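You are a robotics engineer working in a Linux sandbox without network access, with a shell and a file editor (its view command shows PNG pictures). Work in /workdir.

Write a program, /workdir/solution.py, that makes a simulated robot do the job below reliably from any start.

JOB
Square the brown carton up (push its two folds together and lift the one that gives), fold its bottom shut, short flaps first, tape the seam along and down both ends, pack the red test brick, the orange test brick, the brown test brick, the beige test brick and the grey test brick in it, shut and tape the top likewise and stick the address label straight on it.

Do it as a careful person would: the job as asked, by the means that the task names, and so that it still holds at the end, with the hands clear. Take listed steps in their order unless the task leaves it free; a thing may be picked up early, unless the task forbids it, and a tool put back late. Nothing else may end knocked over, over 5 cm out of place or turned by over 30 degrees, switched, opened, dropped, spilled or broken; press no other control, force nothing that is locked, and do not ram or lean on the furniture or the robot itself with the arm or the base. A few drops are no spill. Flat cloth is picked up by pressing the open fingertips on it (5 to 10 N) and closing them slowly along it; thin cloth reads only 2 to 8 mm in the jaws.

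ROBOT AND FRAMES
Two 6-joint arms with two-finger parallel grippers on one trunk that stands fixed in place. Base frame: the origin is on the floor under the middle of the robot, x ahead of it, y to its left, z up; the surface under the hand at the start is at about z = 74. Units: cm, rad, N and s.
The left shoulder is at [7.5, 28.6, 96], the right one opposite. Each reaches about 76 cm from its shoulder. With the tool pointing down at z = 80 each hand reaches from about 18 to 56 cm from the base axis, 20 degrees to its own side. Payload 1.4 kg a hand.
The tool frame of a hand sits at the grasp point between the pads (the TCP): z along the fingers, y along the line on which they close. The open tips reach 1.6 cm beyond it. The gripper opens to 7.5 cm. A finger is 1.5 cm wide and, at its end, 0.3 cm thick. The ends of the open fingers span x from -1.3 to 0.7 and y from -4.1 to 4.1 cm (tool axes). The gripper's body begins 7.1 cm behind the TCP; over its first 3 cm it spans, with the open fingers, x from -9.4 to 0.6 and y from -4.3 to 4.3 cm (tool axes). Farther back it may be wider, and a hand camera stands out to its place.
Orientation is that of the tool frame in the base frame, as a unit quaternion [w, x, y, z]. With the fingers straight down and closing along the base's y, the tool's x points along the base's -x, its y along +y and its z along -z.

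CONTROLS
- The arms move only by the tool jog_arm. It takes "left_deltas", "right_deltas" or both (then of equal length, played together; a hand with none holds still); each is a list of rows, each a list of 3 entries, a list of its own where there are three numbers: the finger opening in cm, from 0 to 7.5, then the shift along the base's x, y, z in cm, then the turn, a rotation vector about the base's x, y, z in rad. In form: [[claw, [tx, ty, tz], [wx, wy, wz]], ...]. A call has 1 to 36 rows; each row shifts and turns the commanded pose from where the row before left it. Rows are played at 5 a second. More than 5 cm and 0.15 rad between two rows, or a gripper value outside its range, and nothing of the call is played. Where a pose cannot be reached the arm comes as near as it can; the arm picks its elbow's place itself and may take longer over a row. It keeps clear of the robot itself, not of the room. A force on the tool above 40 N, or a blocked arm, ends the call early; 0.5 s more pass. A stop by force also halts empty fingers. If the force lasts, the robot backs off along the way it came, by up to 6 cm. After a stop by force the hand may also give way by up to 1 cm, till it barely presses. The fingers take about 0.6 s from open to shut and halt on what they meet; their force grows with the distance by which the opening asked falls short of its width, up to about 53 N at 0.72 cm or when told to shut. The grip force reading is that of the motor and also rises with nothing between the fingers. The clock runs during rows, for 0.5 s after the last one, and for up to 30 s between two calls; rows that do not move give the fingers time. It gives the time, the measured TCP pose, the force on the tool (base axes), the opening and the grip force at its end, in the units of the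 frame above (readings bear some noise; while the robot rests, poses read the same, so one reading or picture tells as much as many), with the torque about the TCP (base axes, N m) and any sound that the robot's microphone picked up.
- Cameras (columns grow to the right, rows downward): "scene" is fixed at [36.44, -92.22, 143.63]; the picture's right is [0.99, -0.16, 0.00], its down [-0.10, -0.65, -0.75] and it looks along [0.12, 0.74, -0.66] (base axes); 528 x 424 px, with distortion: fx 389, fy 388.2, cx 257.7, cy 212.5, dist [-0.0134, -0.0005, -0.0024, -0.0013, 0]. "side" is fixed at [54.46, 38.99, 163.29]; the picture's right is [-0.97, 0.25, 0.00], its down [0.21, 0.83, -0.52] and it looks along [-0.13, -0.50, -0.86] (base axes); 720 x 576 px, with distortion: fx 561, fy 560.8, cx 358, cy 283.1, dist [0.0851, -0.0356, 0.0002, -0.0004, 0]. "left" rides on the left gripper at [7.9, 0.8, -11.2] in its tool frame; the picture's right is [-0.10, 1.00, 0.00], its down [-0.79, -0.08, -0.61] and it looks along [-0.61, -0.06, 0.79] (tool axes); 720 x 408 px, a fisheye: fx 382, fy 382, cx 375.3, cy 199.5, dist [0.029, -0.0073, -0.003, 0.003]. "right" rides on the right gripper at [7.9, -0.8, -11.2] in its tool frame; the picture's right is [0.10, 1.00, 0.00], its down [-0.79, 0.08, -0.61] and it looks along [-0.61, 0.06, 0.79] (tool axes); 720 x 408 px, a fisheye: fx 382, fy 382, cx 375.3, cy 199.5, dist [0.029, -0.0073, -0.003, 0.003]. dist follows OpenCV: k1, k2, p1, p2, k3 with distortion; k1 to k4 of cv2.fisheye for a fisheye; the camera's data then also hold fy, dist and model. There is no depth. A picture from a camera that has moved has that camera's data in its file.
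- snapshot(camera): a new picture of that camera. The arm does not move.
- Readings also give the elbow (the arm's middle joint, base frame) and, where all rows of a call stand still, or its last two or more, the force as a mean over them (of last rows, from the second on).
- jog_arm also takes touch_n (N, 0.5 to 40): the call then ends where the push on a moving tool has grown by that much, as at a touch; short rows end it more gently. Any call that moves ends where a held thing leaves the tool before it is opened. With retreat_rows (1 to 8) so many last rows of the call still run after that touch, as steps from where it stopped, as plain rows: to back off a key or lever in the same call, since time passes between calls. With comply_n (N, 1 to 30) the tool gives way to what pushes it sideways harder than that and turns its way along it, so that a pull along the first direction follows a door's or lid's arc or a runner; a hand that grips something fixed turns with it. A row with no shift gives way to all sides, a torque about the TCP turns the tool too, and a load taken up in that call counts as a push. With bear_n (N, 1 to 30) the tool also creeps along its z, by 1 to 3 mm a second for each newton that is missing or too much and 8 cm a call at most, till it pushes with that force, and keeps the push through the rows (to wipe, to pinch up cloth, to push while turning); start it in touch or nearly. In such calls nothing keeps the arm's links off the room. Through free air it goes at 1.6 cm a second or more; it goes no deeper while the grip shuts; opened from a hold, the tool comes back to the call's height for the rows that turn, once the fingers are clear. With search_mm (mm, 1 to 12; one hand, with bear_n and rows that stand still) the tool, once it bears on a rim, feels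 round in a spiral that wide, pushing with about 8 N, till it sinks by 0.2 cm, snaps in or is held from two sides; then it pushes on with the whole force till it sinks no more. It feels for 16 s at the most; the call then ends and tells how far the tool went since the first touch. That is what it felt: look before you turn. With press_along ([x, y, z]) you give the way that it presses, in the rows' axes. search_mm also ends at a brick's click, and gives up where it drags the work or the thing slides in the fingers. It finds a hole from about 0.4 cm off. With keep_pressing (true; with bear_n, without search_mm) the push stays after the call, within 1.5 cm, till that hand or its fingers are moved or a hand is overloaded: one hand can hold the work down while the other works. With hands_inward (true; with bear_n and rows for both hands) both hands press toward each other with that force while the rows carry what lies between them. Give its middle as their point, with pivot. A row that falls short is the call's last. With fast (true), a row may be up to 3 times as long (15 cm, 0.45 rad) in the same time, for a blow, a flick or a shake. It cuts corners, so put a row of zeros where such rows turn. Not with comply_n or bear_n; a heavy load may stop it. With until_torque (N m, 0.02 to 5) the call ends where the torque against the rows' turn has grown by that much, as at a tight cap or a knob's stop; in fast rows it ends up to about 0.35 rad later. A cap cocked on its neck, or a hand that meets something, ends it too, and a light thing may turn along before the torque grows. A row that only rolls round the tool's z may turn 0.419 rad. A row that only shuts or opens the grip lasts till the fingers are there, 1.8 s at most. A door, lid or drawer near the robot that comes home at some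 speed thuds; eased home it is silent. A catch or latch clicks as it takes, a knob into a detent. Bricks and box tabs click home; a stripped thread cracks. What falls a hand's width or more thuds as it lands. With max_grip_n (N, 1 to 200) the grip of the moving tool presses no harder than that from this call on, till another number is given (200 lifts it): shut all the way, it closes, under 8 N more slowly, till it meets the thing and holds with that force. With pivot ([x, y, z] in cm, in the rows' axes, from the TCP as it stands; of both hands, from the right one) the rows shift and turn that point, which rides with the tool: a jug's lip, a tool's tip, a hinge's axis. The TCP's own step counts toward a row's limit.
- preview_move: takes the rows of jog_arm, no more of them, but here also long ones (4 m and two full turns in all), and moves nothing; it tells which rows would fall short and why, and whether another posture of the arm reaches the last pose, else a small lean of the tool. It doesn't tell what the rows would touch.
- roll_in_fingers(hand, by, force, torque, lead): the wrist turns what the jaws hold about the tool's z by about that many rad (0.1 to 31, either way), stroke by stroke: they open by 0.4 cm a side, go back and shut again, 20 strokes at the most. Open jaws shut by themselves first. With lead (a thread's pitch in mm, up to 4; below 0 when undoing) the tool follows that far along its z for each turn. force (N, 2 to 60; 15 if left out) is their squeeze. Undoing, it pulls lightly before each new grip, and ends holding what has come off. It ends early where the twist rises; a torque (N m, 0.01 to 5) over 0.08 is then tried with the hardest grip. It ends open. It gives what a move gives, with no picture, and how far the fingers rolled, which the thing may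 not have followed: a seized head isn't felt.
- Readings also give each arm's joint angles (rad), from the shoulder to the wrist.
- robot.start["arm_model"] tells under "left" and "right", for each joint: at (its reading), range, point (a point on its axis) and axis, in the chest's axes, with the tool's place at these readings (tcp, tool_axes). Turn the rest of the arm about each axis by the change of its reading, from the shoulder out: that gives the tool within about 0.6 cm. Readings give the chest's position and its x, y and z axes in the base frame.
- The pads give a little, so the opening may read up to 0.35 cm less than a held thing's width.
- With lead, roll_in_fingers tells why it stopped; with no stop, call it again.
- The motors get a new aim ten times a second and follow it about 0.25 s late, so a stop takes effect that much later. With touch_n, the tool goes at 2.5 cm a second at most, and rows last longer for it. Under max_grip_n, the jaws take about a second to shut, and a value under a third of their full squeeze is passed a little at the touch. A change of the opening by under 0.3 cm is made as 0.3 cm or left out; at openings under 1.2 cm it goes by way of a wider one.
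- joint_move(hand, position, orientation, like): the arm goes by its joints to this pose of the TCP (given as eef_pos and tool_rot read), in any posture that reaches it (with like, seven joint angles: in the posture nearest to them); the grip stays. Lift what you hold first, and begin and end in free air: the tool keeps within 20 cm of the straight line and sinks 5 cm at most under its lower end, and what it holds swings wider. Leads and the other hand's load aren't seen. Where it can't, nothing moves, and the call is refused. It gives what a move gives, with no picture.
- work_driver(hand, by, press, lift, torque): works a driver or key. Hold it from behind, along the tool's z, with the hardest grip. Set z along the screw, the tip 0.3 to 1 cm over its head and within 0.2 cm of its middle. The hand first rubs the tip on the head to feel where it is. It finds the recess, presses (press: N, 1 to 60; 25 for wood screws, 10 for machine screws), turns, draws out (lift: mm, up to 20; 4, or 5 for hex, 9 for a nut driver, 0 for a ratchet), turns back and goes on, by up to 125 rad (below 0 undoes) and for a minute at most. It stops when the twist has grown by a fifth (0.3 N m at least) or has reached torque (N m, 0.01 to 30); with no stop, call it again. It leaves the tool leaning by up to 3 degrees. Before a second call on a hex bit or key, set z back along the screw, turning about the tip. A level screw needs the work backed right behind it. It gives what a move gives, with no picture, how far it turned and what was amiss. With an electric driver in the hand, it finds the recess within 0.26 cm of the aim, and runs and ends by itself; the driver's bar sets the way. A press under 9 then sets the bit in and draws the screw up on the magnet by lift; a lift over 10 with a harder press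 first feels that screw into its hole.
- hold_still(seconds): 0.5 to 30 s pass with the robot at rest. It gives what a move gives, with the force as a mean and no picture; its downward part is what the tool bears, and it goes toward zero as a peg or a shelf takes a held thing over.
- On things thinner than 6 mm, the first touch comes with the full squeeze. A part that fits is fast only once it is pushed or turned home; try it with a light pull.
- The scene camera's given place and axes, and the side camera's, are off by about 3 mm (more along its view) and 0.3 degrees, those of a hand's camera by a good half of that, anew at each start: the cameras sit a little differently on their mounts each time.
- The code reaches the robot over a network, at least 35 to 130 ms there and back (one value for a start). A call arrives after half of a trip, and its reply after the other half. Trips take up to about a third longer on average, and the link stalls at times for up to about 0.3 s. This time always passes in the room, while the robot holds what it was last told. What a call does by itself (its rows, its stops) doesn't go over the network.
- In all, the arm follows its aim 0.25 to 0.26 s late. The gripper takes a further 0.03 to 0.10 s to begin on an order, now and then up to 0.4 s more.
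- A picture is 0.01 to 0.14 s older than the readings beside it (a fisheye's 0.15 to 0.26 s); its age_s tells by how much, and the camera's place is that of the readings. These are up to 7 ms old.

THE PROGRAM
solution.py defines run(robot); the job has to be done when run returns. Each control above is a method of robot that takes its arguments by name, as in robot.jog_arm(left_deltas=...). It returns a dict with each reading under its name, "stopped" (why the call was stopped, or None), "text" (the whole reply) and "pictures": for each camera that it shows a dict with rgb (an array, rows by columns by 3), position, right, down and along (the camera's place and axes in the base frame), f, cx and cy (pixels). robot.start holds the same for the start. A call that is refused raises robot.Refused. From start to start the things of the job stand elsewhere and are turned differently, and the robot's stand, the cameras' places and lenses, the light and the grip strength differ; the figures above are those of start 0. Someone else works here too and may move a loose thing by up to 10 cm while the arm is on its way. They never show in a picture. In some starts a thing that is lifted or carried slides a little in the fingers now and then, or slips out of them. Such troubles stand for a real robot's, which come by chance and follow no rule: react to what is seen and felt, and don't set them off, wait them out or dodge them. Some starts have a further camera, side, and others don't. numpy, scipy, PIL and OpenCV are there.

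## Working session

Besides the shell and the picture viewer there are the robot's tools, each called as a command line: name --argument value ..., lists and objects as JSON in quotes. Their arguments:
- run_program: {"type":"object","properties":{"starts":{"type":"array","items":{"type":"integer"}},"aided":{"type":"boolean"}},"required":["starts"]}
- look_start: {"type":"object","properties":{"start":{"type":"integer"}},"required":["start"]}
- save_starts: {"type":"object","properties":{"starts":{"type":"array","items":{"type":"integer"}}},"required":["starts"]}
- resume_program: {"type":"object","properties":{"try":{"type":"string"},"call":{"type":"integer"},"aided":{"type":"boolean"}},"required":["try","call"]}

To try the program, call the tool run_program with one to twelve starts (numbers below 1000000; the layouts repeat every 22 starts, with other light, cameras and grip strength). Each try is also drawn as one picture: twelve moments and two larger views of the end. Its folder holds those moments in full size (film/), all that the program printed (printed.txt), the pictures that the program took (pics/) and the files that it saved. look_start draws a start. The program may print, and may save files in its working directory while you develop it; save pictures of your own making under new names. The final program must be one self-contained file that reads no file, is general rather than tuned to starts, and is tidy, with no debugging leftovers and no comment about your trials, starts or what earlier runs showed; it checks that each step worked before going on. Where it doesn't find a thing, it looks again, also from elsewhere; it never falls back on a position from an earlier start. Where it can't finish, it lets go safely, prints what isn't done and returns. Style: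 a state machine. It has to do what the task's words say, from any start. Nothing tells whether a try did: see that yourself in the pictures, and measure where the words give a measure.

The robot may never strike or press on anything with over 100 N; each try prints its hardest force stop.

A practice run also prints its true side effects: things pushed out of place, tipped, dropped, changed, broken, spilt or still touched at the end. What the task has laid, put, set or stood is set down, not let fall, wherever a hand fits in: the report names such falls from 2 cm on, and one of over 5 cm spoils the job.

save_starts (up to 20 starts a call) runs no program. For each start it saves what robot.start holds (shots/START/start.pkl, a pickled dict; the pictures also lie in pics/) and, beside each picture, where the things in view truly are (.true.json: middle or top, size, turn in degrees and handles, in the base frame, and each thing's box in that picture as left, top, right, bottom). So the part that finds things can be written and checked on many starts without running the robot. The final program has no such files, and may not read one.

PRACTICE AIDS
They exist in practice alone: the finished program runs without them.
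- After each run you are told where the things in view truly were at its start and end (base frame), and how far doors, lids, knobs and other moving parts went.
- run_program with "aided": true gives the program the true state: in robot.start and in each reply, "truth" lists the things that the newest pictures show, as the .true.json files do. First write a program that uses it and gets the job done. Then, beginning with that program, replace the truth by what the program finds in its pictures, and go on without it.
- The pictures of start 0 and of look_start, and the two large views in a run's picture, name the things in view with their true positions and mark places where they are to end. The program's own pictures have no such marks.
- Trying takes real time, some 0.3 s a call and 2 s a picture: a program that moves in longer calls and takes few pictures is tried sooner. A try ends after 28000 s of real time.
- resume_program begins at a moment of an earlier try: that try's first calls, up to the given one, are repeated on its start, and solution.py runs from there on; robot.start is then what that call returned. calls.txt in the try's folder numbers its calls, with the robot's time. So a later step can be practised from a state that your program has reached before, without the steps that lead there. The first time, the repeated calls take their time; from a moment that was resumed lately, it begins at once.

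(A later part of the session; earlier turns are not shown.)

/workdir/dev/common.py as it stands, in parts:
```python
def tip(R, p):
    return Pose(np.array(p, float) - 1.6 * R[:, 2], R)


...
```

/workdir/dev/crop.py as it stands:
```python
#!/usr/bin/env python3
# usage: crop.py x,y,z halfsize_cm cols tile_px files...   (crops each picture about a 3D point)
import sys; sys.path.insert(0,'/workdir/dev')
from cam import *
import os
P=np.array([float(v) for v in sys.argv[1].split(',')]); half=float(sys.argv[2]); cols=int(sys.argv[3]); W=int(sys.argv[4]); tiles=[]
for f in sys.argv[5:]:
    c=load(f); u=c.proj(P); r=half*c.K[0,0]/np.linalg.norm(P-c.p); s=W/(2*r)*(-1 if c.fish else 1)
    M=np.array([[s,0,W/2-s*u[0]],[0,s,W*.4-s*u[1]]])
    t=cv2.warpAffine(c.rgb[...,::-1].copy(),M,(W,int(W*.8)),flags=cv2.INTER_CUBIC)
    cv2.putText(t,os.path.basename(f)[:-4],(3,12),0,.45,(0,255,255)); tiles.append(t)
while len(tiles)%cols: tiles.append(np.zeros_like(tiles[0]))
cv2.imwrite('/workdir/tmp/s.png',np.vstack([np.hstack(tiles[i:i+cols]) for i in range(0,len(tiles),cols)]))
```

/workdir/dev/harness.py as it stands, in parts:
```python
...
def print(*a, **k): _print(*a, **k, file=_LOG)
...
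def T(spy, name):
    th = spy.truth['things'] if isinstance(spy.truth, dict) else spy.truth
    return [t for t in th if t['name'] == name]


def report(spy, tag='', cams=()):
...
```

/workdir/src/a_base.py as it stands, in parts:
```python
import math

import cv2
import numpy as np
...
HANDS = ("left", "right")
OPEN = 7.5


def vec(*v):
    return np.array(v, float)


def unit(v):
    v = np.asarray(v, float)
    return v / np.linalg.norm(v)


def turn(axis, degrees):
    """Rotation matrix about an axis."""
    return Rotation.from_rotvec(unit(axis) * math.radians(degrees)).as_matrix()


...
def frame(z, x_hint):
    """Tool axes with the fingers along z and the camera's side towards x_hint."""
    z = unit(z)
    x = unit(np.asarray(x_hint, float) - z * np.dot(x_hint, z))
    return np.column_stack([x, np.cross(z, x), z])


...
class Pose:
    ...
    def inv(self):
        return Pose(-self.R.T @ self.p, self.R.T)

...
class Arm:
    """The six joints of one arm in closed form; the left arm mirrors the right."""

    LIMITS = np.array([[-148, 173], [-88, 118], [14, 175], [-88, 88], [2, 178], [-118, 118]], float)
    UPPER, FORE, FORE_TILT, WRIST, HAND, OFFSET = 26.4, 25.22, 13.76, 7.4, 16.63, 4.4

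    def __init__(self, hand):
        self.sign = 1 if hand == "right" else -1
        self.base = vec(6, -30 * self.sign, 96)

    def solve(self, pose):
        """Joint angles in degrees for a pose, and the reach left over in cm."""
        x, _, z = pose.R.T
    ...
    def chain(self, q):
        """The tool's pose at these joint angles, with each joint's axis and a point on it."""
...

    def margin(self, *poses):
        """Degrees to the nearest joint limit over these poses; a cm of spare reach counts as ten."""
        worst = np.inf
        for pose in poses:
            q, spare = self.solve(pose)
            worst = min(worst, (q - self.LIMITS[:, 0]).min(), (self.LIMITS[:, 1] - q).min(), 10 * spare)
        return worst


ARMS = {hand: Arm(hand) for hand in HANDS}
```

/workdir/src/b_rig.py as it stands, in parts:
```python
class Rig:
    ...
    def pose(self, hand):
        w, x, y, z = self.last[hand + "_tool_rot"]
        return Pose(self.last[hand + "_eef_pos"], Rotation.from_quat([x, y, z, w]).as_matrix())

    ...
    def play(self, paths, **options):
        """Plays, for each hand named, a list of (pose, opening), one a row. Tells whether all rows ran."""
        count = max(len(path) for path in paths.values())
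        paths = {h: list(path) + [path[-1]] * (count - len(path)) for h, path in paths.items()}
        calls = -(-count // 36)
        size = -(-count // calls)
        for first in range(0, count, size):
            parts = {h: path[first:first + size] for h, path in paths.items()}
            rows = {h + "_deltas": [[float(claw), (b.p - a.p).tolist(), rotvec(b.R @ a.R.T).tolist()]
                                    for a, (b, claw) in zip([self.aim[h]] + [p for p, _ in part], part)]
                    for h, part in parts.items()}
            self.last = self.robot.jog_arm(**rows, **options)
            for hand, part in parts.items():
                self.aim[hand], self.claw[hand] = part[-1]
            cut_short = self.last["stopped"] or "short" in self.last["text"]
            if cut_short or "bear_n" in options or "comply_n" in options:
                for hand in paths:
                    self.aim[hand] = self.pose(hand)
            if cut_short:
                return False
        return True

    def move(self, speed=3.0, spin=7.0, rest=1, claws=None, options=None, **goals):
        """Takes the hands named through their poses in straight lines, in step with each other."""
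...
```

View /workdir/tmp/s.png

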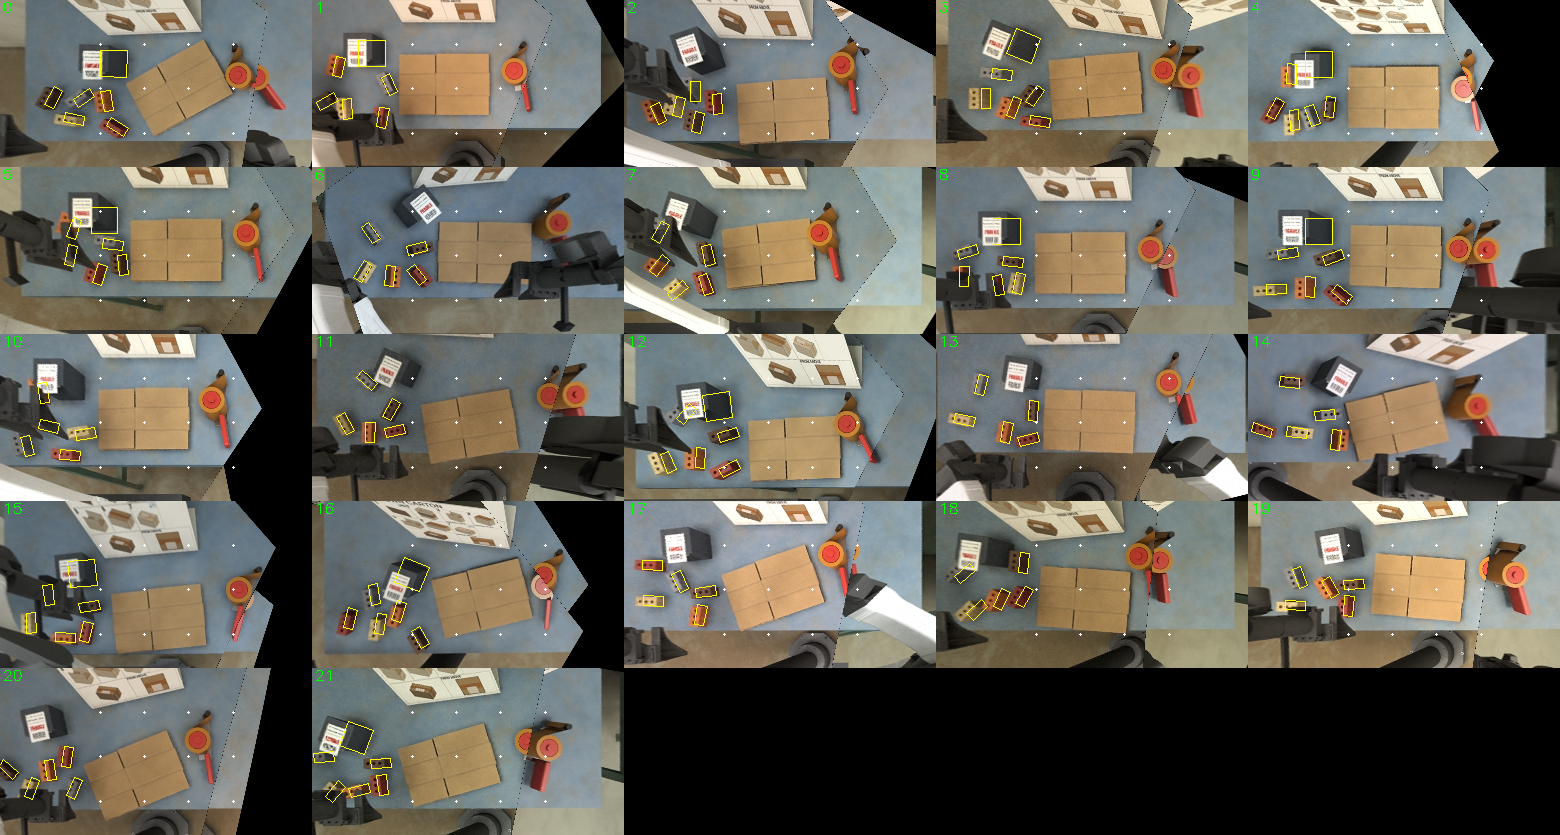

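```bash
cd /workdir
python3 - <<'E'
s=open('src/a_base.py').read()
s=s.replace('''    UPPER, FORE,''','''    SPRINGS = np.radians([8000, 8000, 8000, 1000, 1000, 1000])  # N cm per degree
    UPPER, FORE,''')
s=s.replace('''    def margin(self, *poses):''','''    def lean(self, pose, force, at=None):
        """The command under which the soft arm rests at a pose while it exerts a force at a point."""
        q, _ = self.solve(pose)
        tool, axes, points = self.chain(q)
        at = pose(TIP) if at is None else at
        bent = self.chain(q + np.cross(axes, at - points) @ force / self.SPRINGS)[0]
        return bent * tool.inv() * pose

    def margin(self, *poses):''')
s=s.replace('OPEN = 7.5\n','OPEN = 7.5\nTABLE = 74.0\nTIP = np.array([0, 0, 1.6])\n')
open('src/a_base.py','w').write(s)
s=open('src/b_rig.py').read()
s=s.replace('''            cut_short = self.last["stopped"] or "short" in self.last["text"]
            if cut_short or "bear_n" in options or "comply_n" in options:
                for hand in paths:
                    self.aim[hand] = self.pose(hand)
            if cut_short:
                return False
''','''            short = re.search(r"out of reach.*?row (\\d+)", self.last["text"])
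            if self.last["stopped"] or short:
                for hand, part in parts.items():
                    self.aim[hand] = self.pose(hand) if self.last["stopped"] else part[int(short[1]) - 1][0]
                return False
''')
open('src/b_rig.py','w').write(s)
s=open('src/a_base.py').read().replace('import math\n','import math\nimport re\n'); open('src/a_base.py','w').write(s)
E
dev/x <<'E'
def experiment(spy, rig):
    t=T(spy,'brown carton')[0]; u=-(turn(Z,t['yaw'])@X); v=np.cross(u,Z); c=vec(*t['centre'][:2],74.35)
    A=c+12*u; C=c-12*u
    L,Rr=ARMS['left'],ARMS['right']
    RR=frame(0.25*u+0.3*v-Z,-v); RR=frame(RR[:,2],np.cross(unit(u+0.25*Z),RR[:,2]))
    print(RR)
    def left(p,f,tilt=.45): return L.lean(tip(frame(-tilt*u+0.2*v-Z,-v),p),f)
    def hook(p,f):
        P=tip(RR,p+3.75*RR[:,1]); return Rr.lean(P,f,p)
    def B(th,s=0): return C-s*u+17*(-math.cos(math.radians(th))*u+math.sin(math.radians(th))*Z)-1.2*Z
    a=A-.35*Z; b=B(0)+.85*Z; O=np.zeros(3)
    rig.move(left=[left(a+2*u+16*Z,O),left(a+1.5*u+2*Z,O)],right=[hook(b-2*u+16*Z,O),hook(b-2*u+2*Z,O)],claws={'left':0,'right':7.5})
    rig.move(left=left(a+1.5*u,-6*Z),right=hook(b-2*u,-6*Z),speed=.7,rest=2)
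    report(spy,'down',['side','right'])
    rig.move(left=left(a,-5*Z-6*u),right=hook(b,-3*Z+6*u),speed=.7,rest=2)
    rig.move(left=left(a,-6*Z-14*u),right=hook(b,-1*Z+14*u),speed=.7,rest=2); report(spy,'14N')
    rig.move(left=left(a,-7*Z-24*u),right=hook(b+1.5*Z,2*Z+24*u),speed=.7,rest=2); report(spy,'24N')
    for th,f in ((12,24),(20,18),(30,10),(45,7),(60,6),(70,6)):
        rig.move(left=left(a,-6*Z-f*u),right=hook(B(th),f*u+2*Z*(th<40)),speed=1,rest=2); report(spy,'th %d'%th)
    report(spy,'open',['side'])
    rig.move(left=[left(a-s*u,-3*Z-7*u,.45+s*.05) for s in (5,10,15)],right=[hook(B(70,s),4*u) for s in (5,10,15)],speed=1,rest=2); report(spy,'shifted',['side'])
    for th,dn in ((80,6),(95,10)):
        rig.move(left=left(a-15*u,-3*Z-5*u,1.2),right=hook(B(th,15),4*u-dn*Z),speed=1,rest=2); report(spy,'th %d'%th)
    rig.move(left=[left(a-12*u+1*Z,O,1.2),left(a-2*u+14*Z,O,1.2),left(a+10*u+22*Z,O,.6)]); report(spy,'left away',['side'])
    for th,dn in ((110,8),(125,7),(140,6),(150,6),(156,6)):
        rig.move(right=hook(B(th,15),2*u-dn*Z),speed=1,rest=2); report(spy,'th %d'%th)
    report(spy,'over',['side'])
    for th in (140,120,105,90,80):
        rig.move(right=hook(B(th,15),O),speed=1,rest=2); report(spy,'back %d'%th)
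    rig.move(right=hook(B(80,15)-2*u+5*Z,O)); report(spy,'free',['side'])
    rig.move(right=rig.aim['right'],rest=30); report(spy,'6s later')
E
```

```text
built e12
```

run_program --starts '[4]' --aided true

```text
start 4: the program ran to its end; ended at 65 s after 34 calls; force stops 2, the hardest at 40 N; side effects: none; picture: runs/016_start4/film.png
truly, at the start (base frame, cm): brown carton middle [47.0, -11.5, 74.2], turned -90.0 degrees; test brick middle [41.1, 32.6, 75.6], turned -29.0 degrees; brown carton inside top [42.5, -11.5, 82.8], turned -90.0 degrees; test brick middle [56.7, 25.4, 75.6], turned 179.0 degrees; test brick middle [41.7, 8.1, 75.6], turned 173.0 degrees; test brick middle [36.0, 24.0, 75.6], turned 2.0 degrees; test brick middle [38.1, 16.0, 75.6], turned 20.0 degrees; address label middle [58.5, 13.0, 81.5], turned -90.0 degrees; brown carton left bottom flap middle [38.0, -8.0, 74.9], turned to 0.0 degrees (shut 90.0, open 0.0); brown carton front bottom flap middle [37.6, -11.5, 74.2], turned to 0.0 degrees (shut 90.0, open 0.0); brown carton left wall middle [47.0, -8.0, 74.9], turned to 2.0 degrees (shut 90.0, open 0.0); brown carton back bottom flap middle [37.6, -28.5, 75.2], turned to 0.0 degrees (shut 90.0, open 0.0); brown carton right bottom flap middle [38.0, -32.0, 74.5], turned to -0.0 degrees (shut 90.0, open 0.0); brown carton left top flap middle [56.0, -8.0, 74.9], turned to 0.0 degrees (shut 90.0, open 0.0); brown carton back wall middle [47.0, -28.5, 75.2], turned to 178.0 degrees (shut 90.0, open 0.0); label feeder middle [61.1, 13.0, 77.7], turned -90.0 degrees
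truly, at the end (base frame, cm): brown carton middle [48.3, -22.5, 74.2], turned -94.0 degrees; test brick middle [41.1, 32.6, 75.6], turned -29.0 degrees; brown carton inside top [43.9, -22.2, 82.8], turned -94.0 degrees; test brick middle [56.7, 25.4, 75.6], turned 179.0 degrees; test brick middle [41.7, 8.1, 75.6], turned 173.0 degrees; test brick middle [36.0, 24.0, 75.6], turned 2.0 degrees; test brick middle [38.1, 16.0, 75.6], turned 20.0 degrees; address label middle [58.5, 13.0, 81.5], turned -90.0 degrees; brown carton right wall middle [47.5, -34.5, 82.9], turned to 90.9 degrees (shut 90.0, open 0.0); brown carton right bottom flap middle [38.5, -33.9, 82.9], turned to -0.0 degrees (shut 90.0, open 0.0); brown carton back wall middle [48.4, -22.2, 91.5], turned to 89.1 degrees (shut 90.0, open 0.0); brown carton right top flap middle [56.4, -35.2, 82.9], turned to -0.0 degrees (shut 90.0, open 0.0); brown carton back bottom flap middle [39.0, -21.6, 91.5], turned to 0.0 degrees (shut 90.0, open 0.0); brown carton back top flap middle [57.7, -22.9, 91.5], turned to 0.0 degrees (shut 90.0, open 0.0); label feeder middle [61.1, 13.0, 77.7], turned -90.0 degrees; red tape gun middle [48.4, -53.6, 76.9], turned 10.0 degrees
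truly, parts that move: brown carton left bottom flap turns from 90 (shut) to 0 (open) degrees: 0 at the start, 0 to 0 on the way, 0 at the end; brown carton front bottom flap turns from 90 (shut) to 0 (open) degrees: 0 at the start, 0 to 0.1 on the way, 0.1 at the end; brown carton left wall turns from 90 (shut) to 0 (open) degrees: 2 at the start, 2 to 90.8 on the way, 90.8 at the end; brown carton back bottom flap turns from 90 (shut) to 0 (open) degrees: 0 at the start, 0 to 0 on the way, 0 at the end; brown carton right bottom flap turns from 90 (shut) to 0 (open) degrees: -0 at the start, -0 to -0 on the way, -0 at the end; brown carton left top flap turns from 90 (shut) to 0 (open) degrees: 0 at the start, 0 to 0 on the way, 0 at the end; brown carton back wall turns from 90 (shut) to 0 (open) degrees: 178 at the start, 45 to 178 on the way, 89.1 at the end; brown carton right wall turns from 90 (shut) to 0 (open) degrees: 2 at the start, 2 to 135 on the way, 90.9 at the end
```

```bash
cd /workdir && R=$(dev/l) && cat $R/log.txt | sed 's/[a-z][bt]f -\?0; //g' | cut -c1-170 && python3 dev/crop.py 47,-25,82 30 4 400 $(ls $R/pics/*_side.png | tail -n +2)
```

```text
[[-0.96 -0.    0.28]
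 [ 0.07  0.97  0.23]
 [-0.27  0.24 -0.93]]
#1 t4 jog l p[47.   2.9 78.1] F[-0.  1.  2.] w0.00 | r p[ 46.6 -39.4  79. ] F[ 4. -2.  1.] w7.50 
#2 t7 jog l p[46.3  3.4 75.8] F[-8.  4. 10.] w0.00 | r p[ 45.7 -39.1  76.6] F[-2.  0.  8.] w7.48 
   TRUE down kw 178; lw 2; rw 2; carton [47.0, -11.5, 74.2] yaw -90.0 tilt 0
#5 t10 jog l p[46.1 -0.1 75.7] F[-7.  7.  6.] w0.00 | r p[ 46.  -38.   76.7] F[  3. -10.   5.] w7.50 
#6 t12 jog l p[46.1 -0.4 75.8] F[-0. 10.  5.] w0.00 | r p[ 45.9 -37.5  76.7] F[  3. -17.   4.] w7.50 
   TRUE 14N kw 178; lw 2; rw 2; carton [46.9, -12.2, 74.2] yaw -89.0 tilt 0
#7 t15 jog l p[46.1 -0.7 75.9] F[-5. 22.  6.] w0.00 | r p[ 46.6 -37.   77.8] F[ -0. -23.  -2.] w7.51 
   TRUE 24N kw 178; lw 2; rw 2; carton [47.2, -12.2, 74.4] yaw -88.0 tilt 1
#8 t17 jog l p[46.1 -0.7 75.9] F[-2. 20.  5.] w0.00 | r p[ 47.2 -36.8  79.2] F[  3. -24.  -1.] w7.51 
   TRUE th 12 kw 170; lw 10; rw 10; carton [47.4, -12.1, 74.2] yaw -87.0 tilt 0
#9 t18 jog l p[46.1 -0.5 75.8] F[ 2. 13.  5.] w0.00 | r p[ 47.4 -36.3  82. ] F[ -1. -18.   1.] w7.51 
   TRUE th 20 kw 160; lw 20; rw 20; carton [47.4, -12.1, 74.2] yaw -87.0 tilt 0
#10 t21 jog l p[46.1 -0.2 75.7] F[0. 7. 6.] w0.00 | r p[ 47.6 -35.5  84.6] F[  1. -11.   0.] w7.50 
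   TRUE th 30 kw 151; lw 29; rw 29; carton [47.5, -12.2, 74.2] yaw -86.0 tilt 0
#11 t22 jog l p[46.1 -0.1 75.7] F[-1.  4.  6.] w0.00 | r p[ 47.4 -31.9  88. ] F[ 0. -7.  1.] w7.50 
   TRUE th 45 kw 131; lw 49; rw 49; carton [47.5, -12.2, 74.2] yaw -87.0 tilt 0
#12 t24 jog l p[46.1 -0.  75.7] F[1. 2. 6.] w0.00 | r p[ 47.1 -27.3  90.8] F[ 2. -4.  1.] w7.50 
   TRUE th 60 kw 112; lw 68; rw 68; carton [47.5, -12.3, 74.2] yaw -87.0 tilt 0
#13 t26 jog l p[46.1 -0.  75.7] F[1. 3. 6.] w0.00 | r p[ 46.9 -24.2  91.9] F[-0. -4. -0.] w7.50 
   TRUE th 70 kw 100; lw 80; rw 80; carton [47.4, -12.3, 74.3] yaw -87.0 tilt 0
   TRUE open kw 100; lw 80; rw 80; carton [47.4, -12.3, 74.3] yaw -87.0 tilt 0
#15 t29 jog l p[46.6 -6.9 75.6] F[ 0. -1. -1.] w0.00 | r p[ 46.4 -33.4  91.7] F[ 5. -4.  2.] w7.50 stops so far: 1, the hardest at 40 N // stopped in row 11 (left hand): 
   TRUE shifted kw 109; lw 71; rw 71; carton [47.4, -19.5, 74.5] yaw -89.0 tilt 1
#17 t31 jog l p[48.  -9.2 75.6] F[-3.  1.  0.] w0.00 | r p[ 45.6 -35.8  91.2] F[ 9. -4.  2.] w7.50 stops so far: 2, the hardest at 40 N // stopped in row 8 (left hand): t
   TRUE th 80 kw 109; lw 71; rw 71; carton [47.9, -21.8, 74.2] yaw -94.0 tilt 0
#18 t33 jog l p[ 48.5 -10.8  75.6] F[-7. 19. 11.] w0.00 | r p[ 45.6 -32.1  91.8] F[ 3. -4.  7.] w7.50 stops so far: 2, the hardest at 40 N
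   TRUE th 95 kw 89; lw 91; rw 91; carton [48.1, -23.1, 74.2] yaw -96.0 tilt 0
#19 t37 jog l p[46.4 10.8 96.7] F[ 0.  0. -2.] w0.00 stops so far: 2, the hardest at 40 N
   TRUE left away kw 88; rw 92; carton [47.7, -22.9, 74.2] yaw -95.0 tilt 0
#21 t39 jog r p[ 45.7 -27.4  90.8] F[ 7. -2.  5.] w7.50 stops so far: 2, the hardest at 40 N
   TRUE th 110 kw 71; rw 109; carton [47.6, -22.8, 74.2] yaw -95.0 tilt 0
#22 t41 jog r p[ 45.8 -23.8  88.9] F[ 3. -1.  4.] w7.50 stops so far: 2, the hardest at 40 N
   TRUE th 125 kw 55; rw 125; carton [47.6, -22.8, 74.2] yaw -95.0 tilt 0
#23 t43 jog r p[ 45.8 -21.5  87. ] F[ 4. -5.  9.] w7.49 stops so far: 2, the hardest at 40 N
   TRUE th 140 kw 45; rw 135; carton [47.7, -22.6, 74.2] yaw -95.0 tilt 0
#24 t44 jog r p[ 46.4 -19.9  86.9] F[ 1. -6. 18.] w7.50 stops so far: 2, the hardest at 40 N
   TRUE th 150 kw 45; rw 135; carton [48.4, -21.1, 74.2] yaw -95.0 tilt 0
#25 t46 jog r p[ 46.5 -19.8  86.8] F[ -2. -10.  26.] w7.50 stops so far: 2, the hardest at 40 N
   TRUE th 156 kw 45; rw 135; carton [48.4, -21.0, 74.2] yaw -95.0 tilt 0
   TRUE over kw 45; rw 135; carton [48.4, -21.0, 74.2] yaw -95.0 tilt 0
#27 t48 jog r p[ 46.5 -20.6  87.3] F[-5.  1. -0.] w7.50 stops so far: 2, the hardest at 40 N
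   TRUE back 140 kw 45; rw 135; carton [48.4, -21.1, 74.2] yaw -95.0 tilt 0
#28 t51 jog r p[ 46.2 -25.6  89.9] F[-1.  1. -3.] w7.50 stops so far: 2, the hardest at 40 N
   TRUE back 120 kw 59; rw 121; carton [48.3, -22.5, 74.2] yaw -94.0 tilt 0
#29 t53 jog r p[ 46.3 -29.9  91.7] F[-2.  1. -2.] w7.50 stops so far: 2, the hardest at 40 N
   TRUE back 105 kw 76; rw 104; carton [48.3, -22.5, 74.2] yaw -94.0 tilt 0
#30 t55 jog r p[ 46.3 -34.5  92.9] F[-7.  3. -2.] w7.50 stops so far: 2, the hardest at 40 N
   TRUE back 90 kw 89; rw 91; carton [48.3, -22.5, 74.2] yaw -94.0 tilt 0
#31 t56 jog r p[ 46.4 -37.5  92.6] F[-7.  3. -2.] w7.50 stops so far: 2, the hardest at 40 N
   TRUE back 80 kw 89; rw 91; carton [48.3, -22.5, 74.2] yaw -94.0 tilt 0; pe gun [48.4, -53.6, 76.9] yaw 10.0 tilt 0
#32 t58 jog r p[ 46.3 -39.5  97.8] F[-5.  2. -1.] w7.50 stops so far: 2, the hardest at 40 N
   TRUE free kw 89; rw 91; carton [48.3, -22.5, 74.2] yaw -94.0 tilt 0; pe gun [48.4, -53.6, 76.9] yaw 10.0 tilt 0
#34 t64 jog r p[ 46.3 -39.5  97.8] F[-5.  3. -2.] w7.50 stops so far: 2, the hardest at 40 N
   TRUE 6s later kw 89; rw 91; carton [48.3, -22.5, 74.2] yaw -94.0 tilt 0; pe gun [48.4, -53.6, 76.9] yaw 10.0 tilt 0
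```

View /workdir/tmp/s.png

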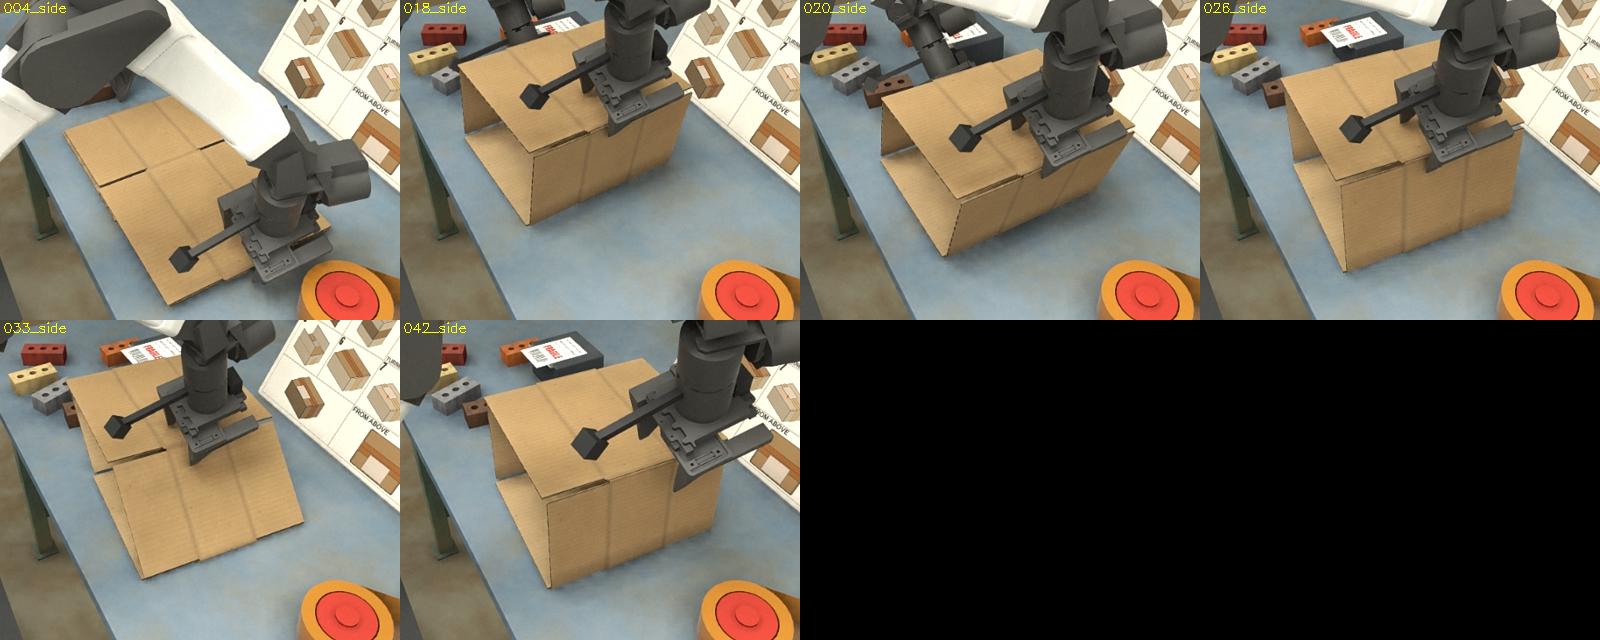

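```bash
cd /workdir; ls; ls src dev exps runs
```

```text
__pycache__
dev
exps
pics
runs
shots
solution.py
src
start0
tmp
dev:
cam.py
common.py
crop.py
harness.py
ident.py
kin.py
l
layouts.py
lib.py
sheet.py
x

exps:
e0.py
e1.py
e10.py
e11.py
e12.py
e2.py
e3.py
e4.py
e5.py
e6.py
e7.py
e8.py
e9.py

runs:
003_start4
004_start4
005_start4
006_start4
007_start4
008_start4
009_start4
010_start4
011_start4
012_start4
013_start4
014_start4
015_start4
016_start4

src:
a_base.py
b_rig.py
```

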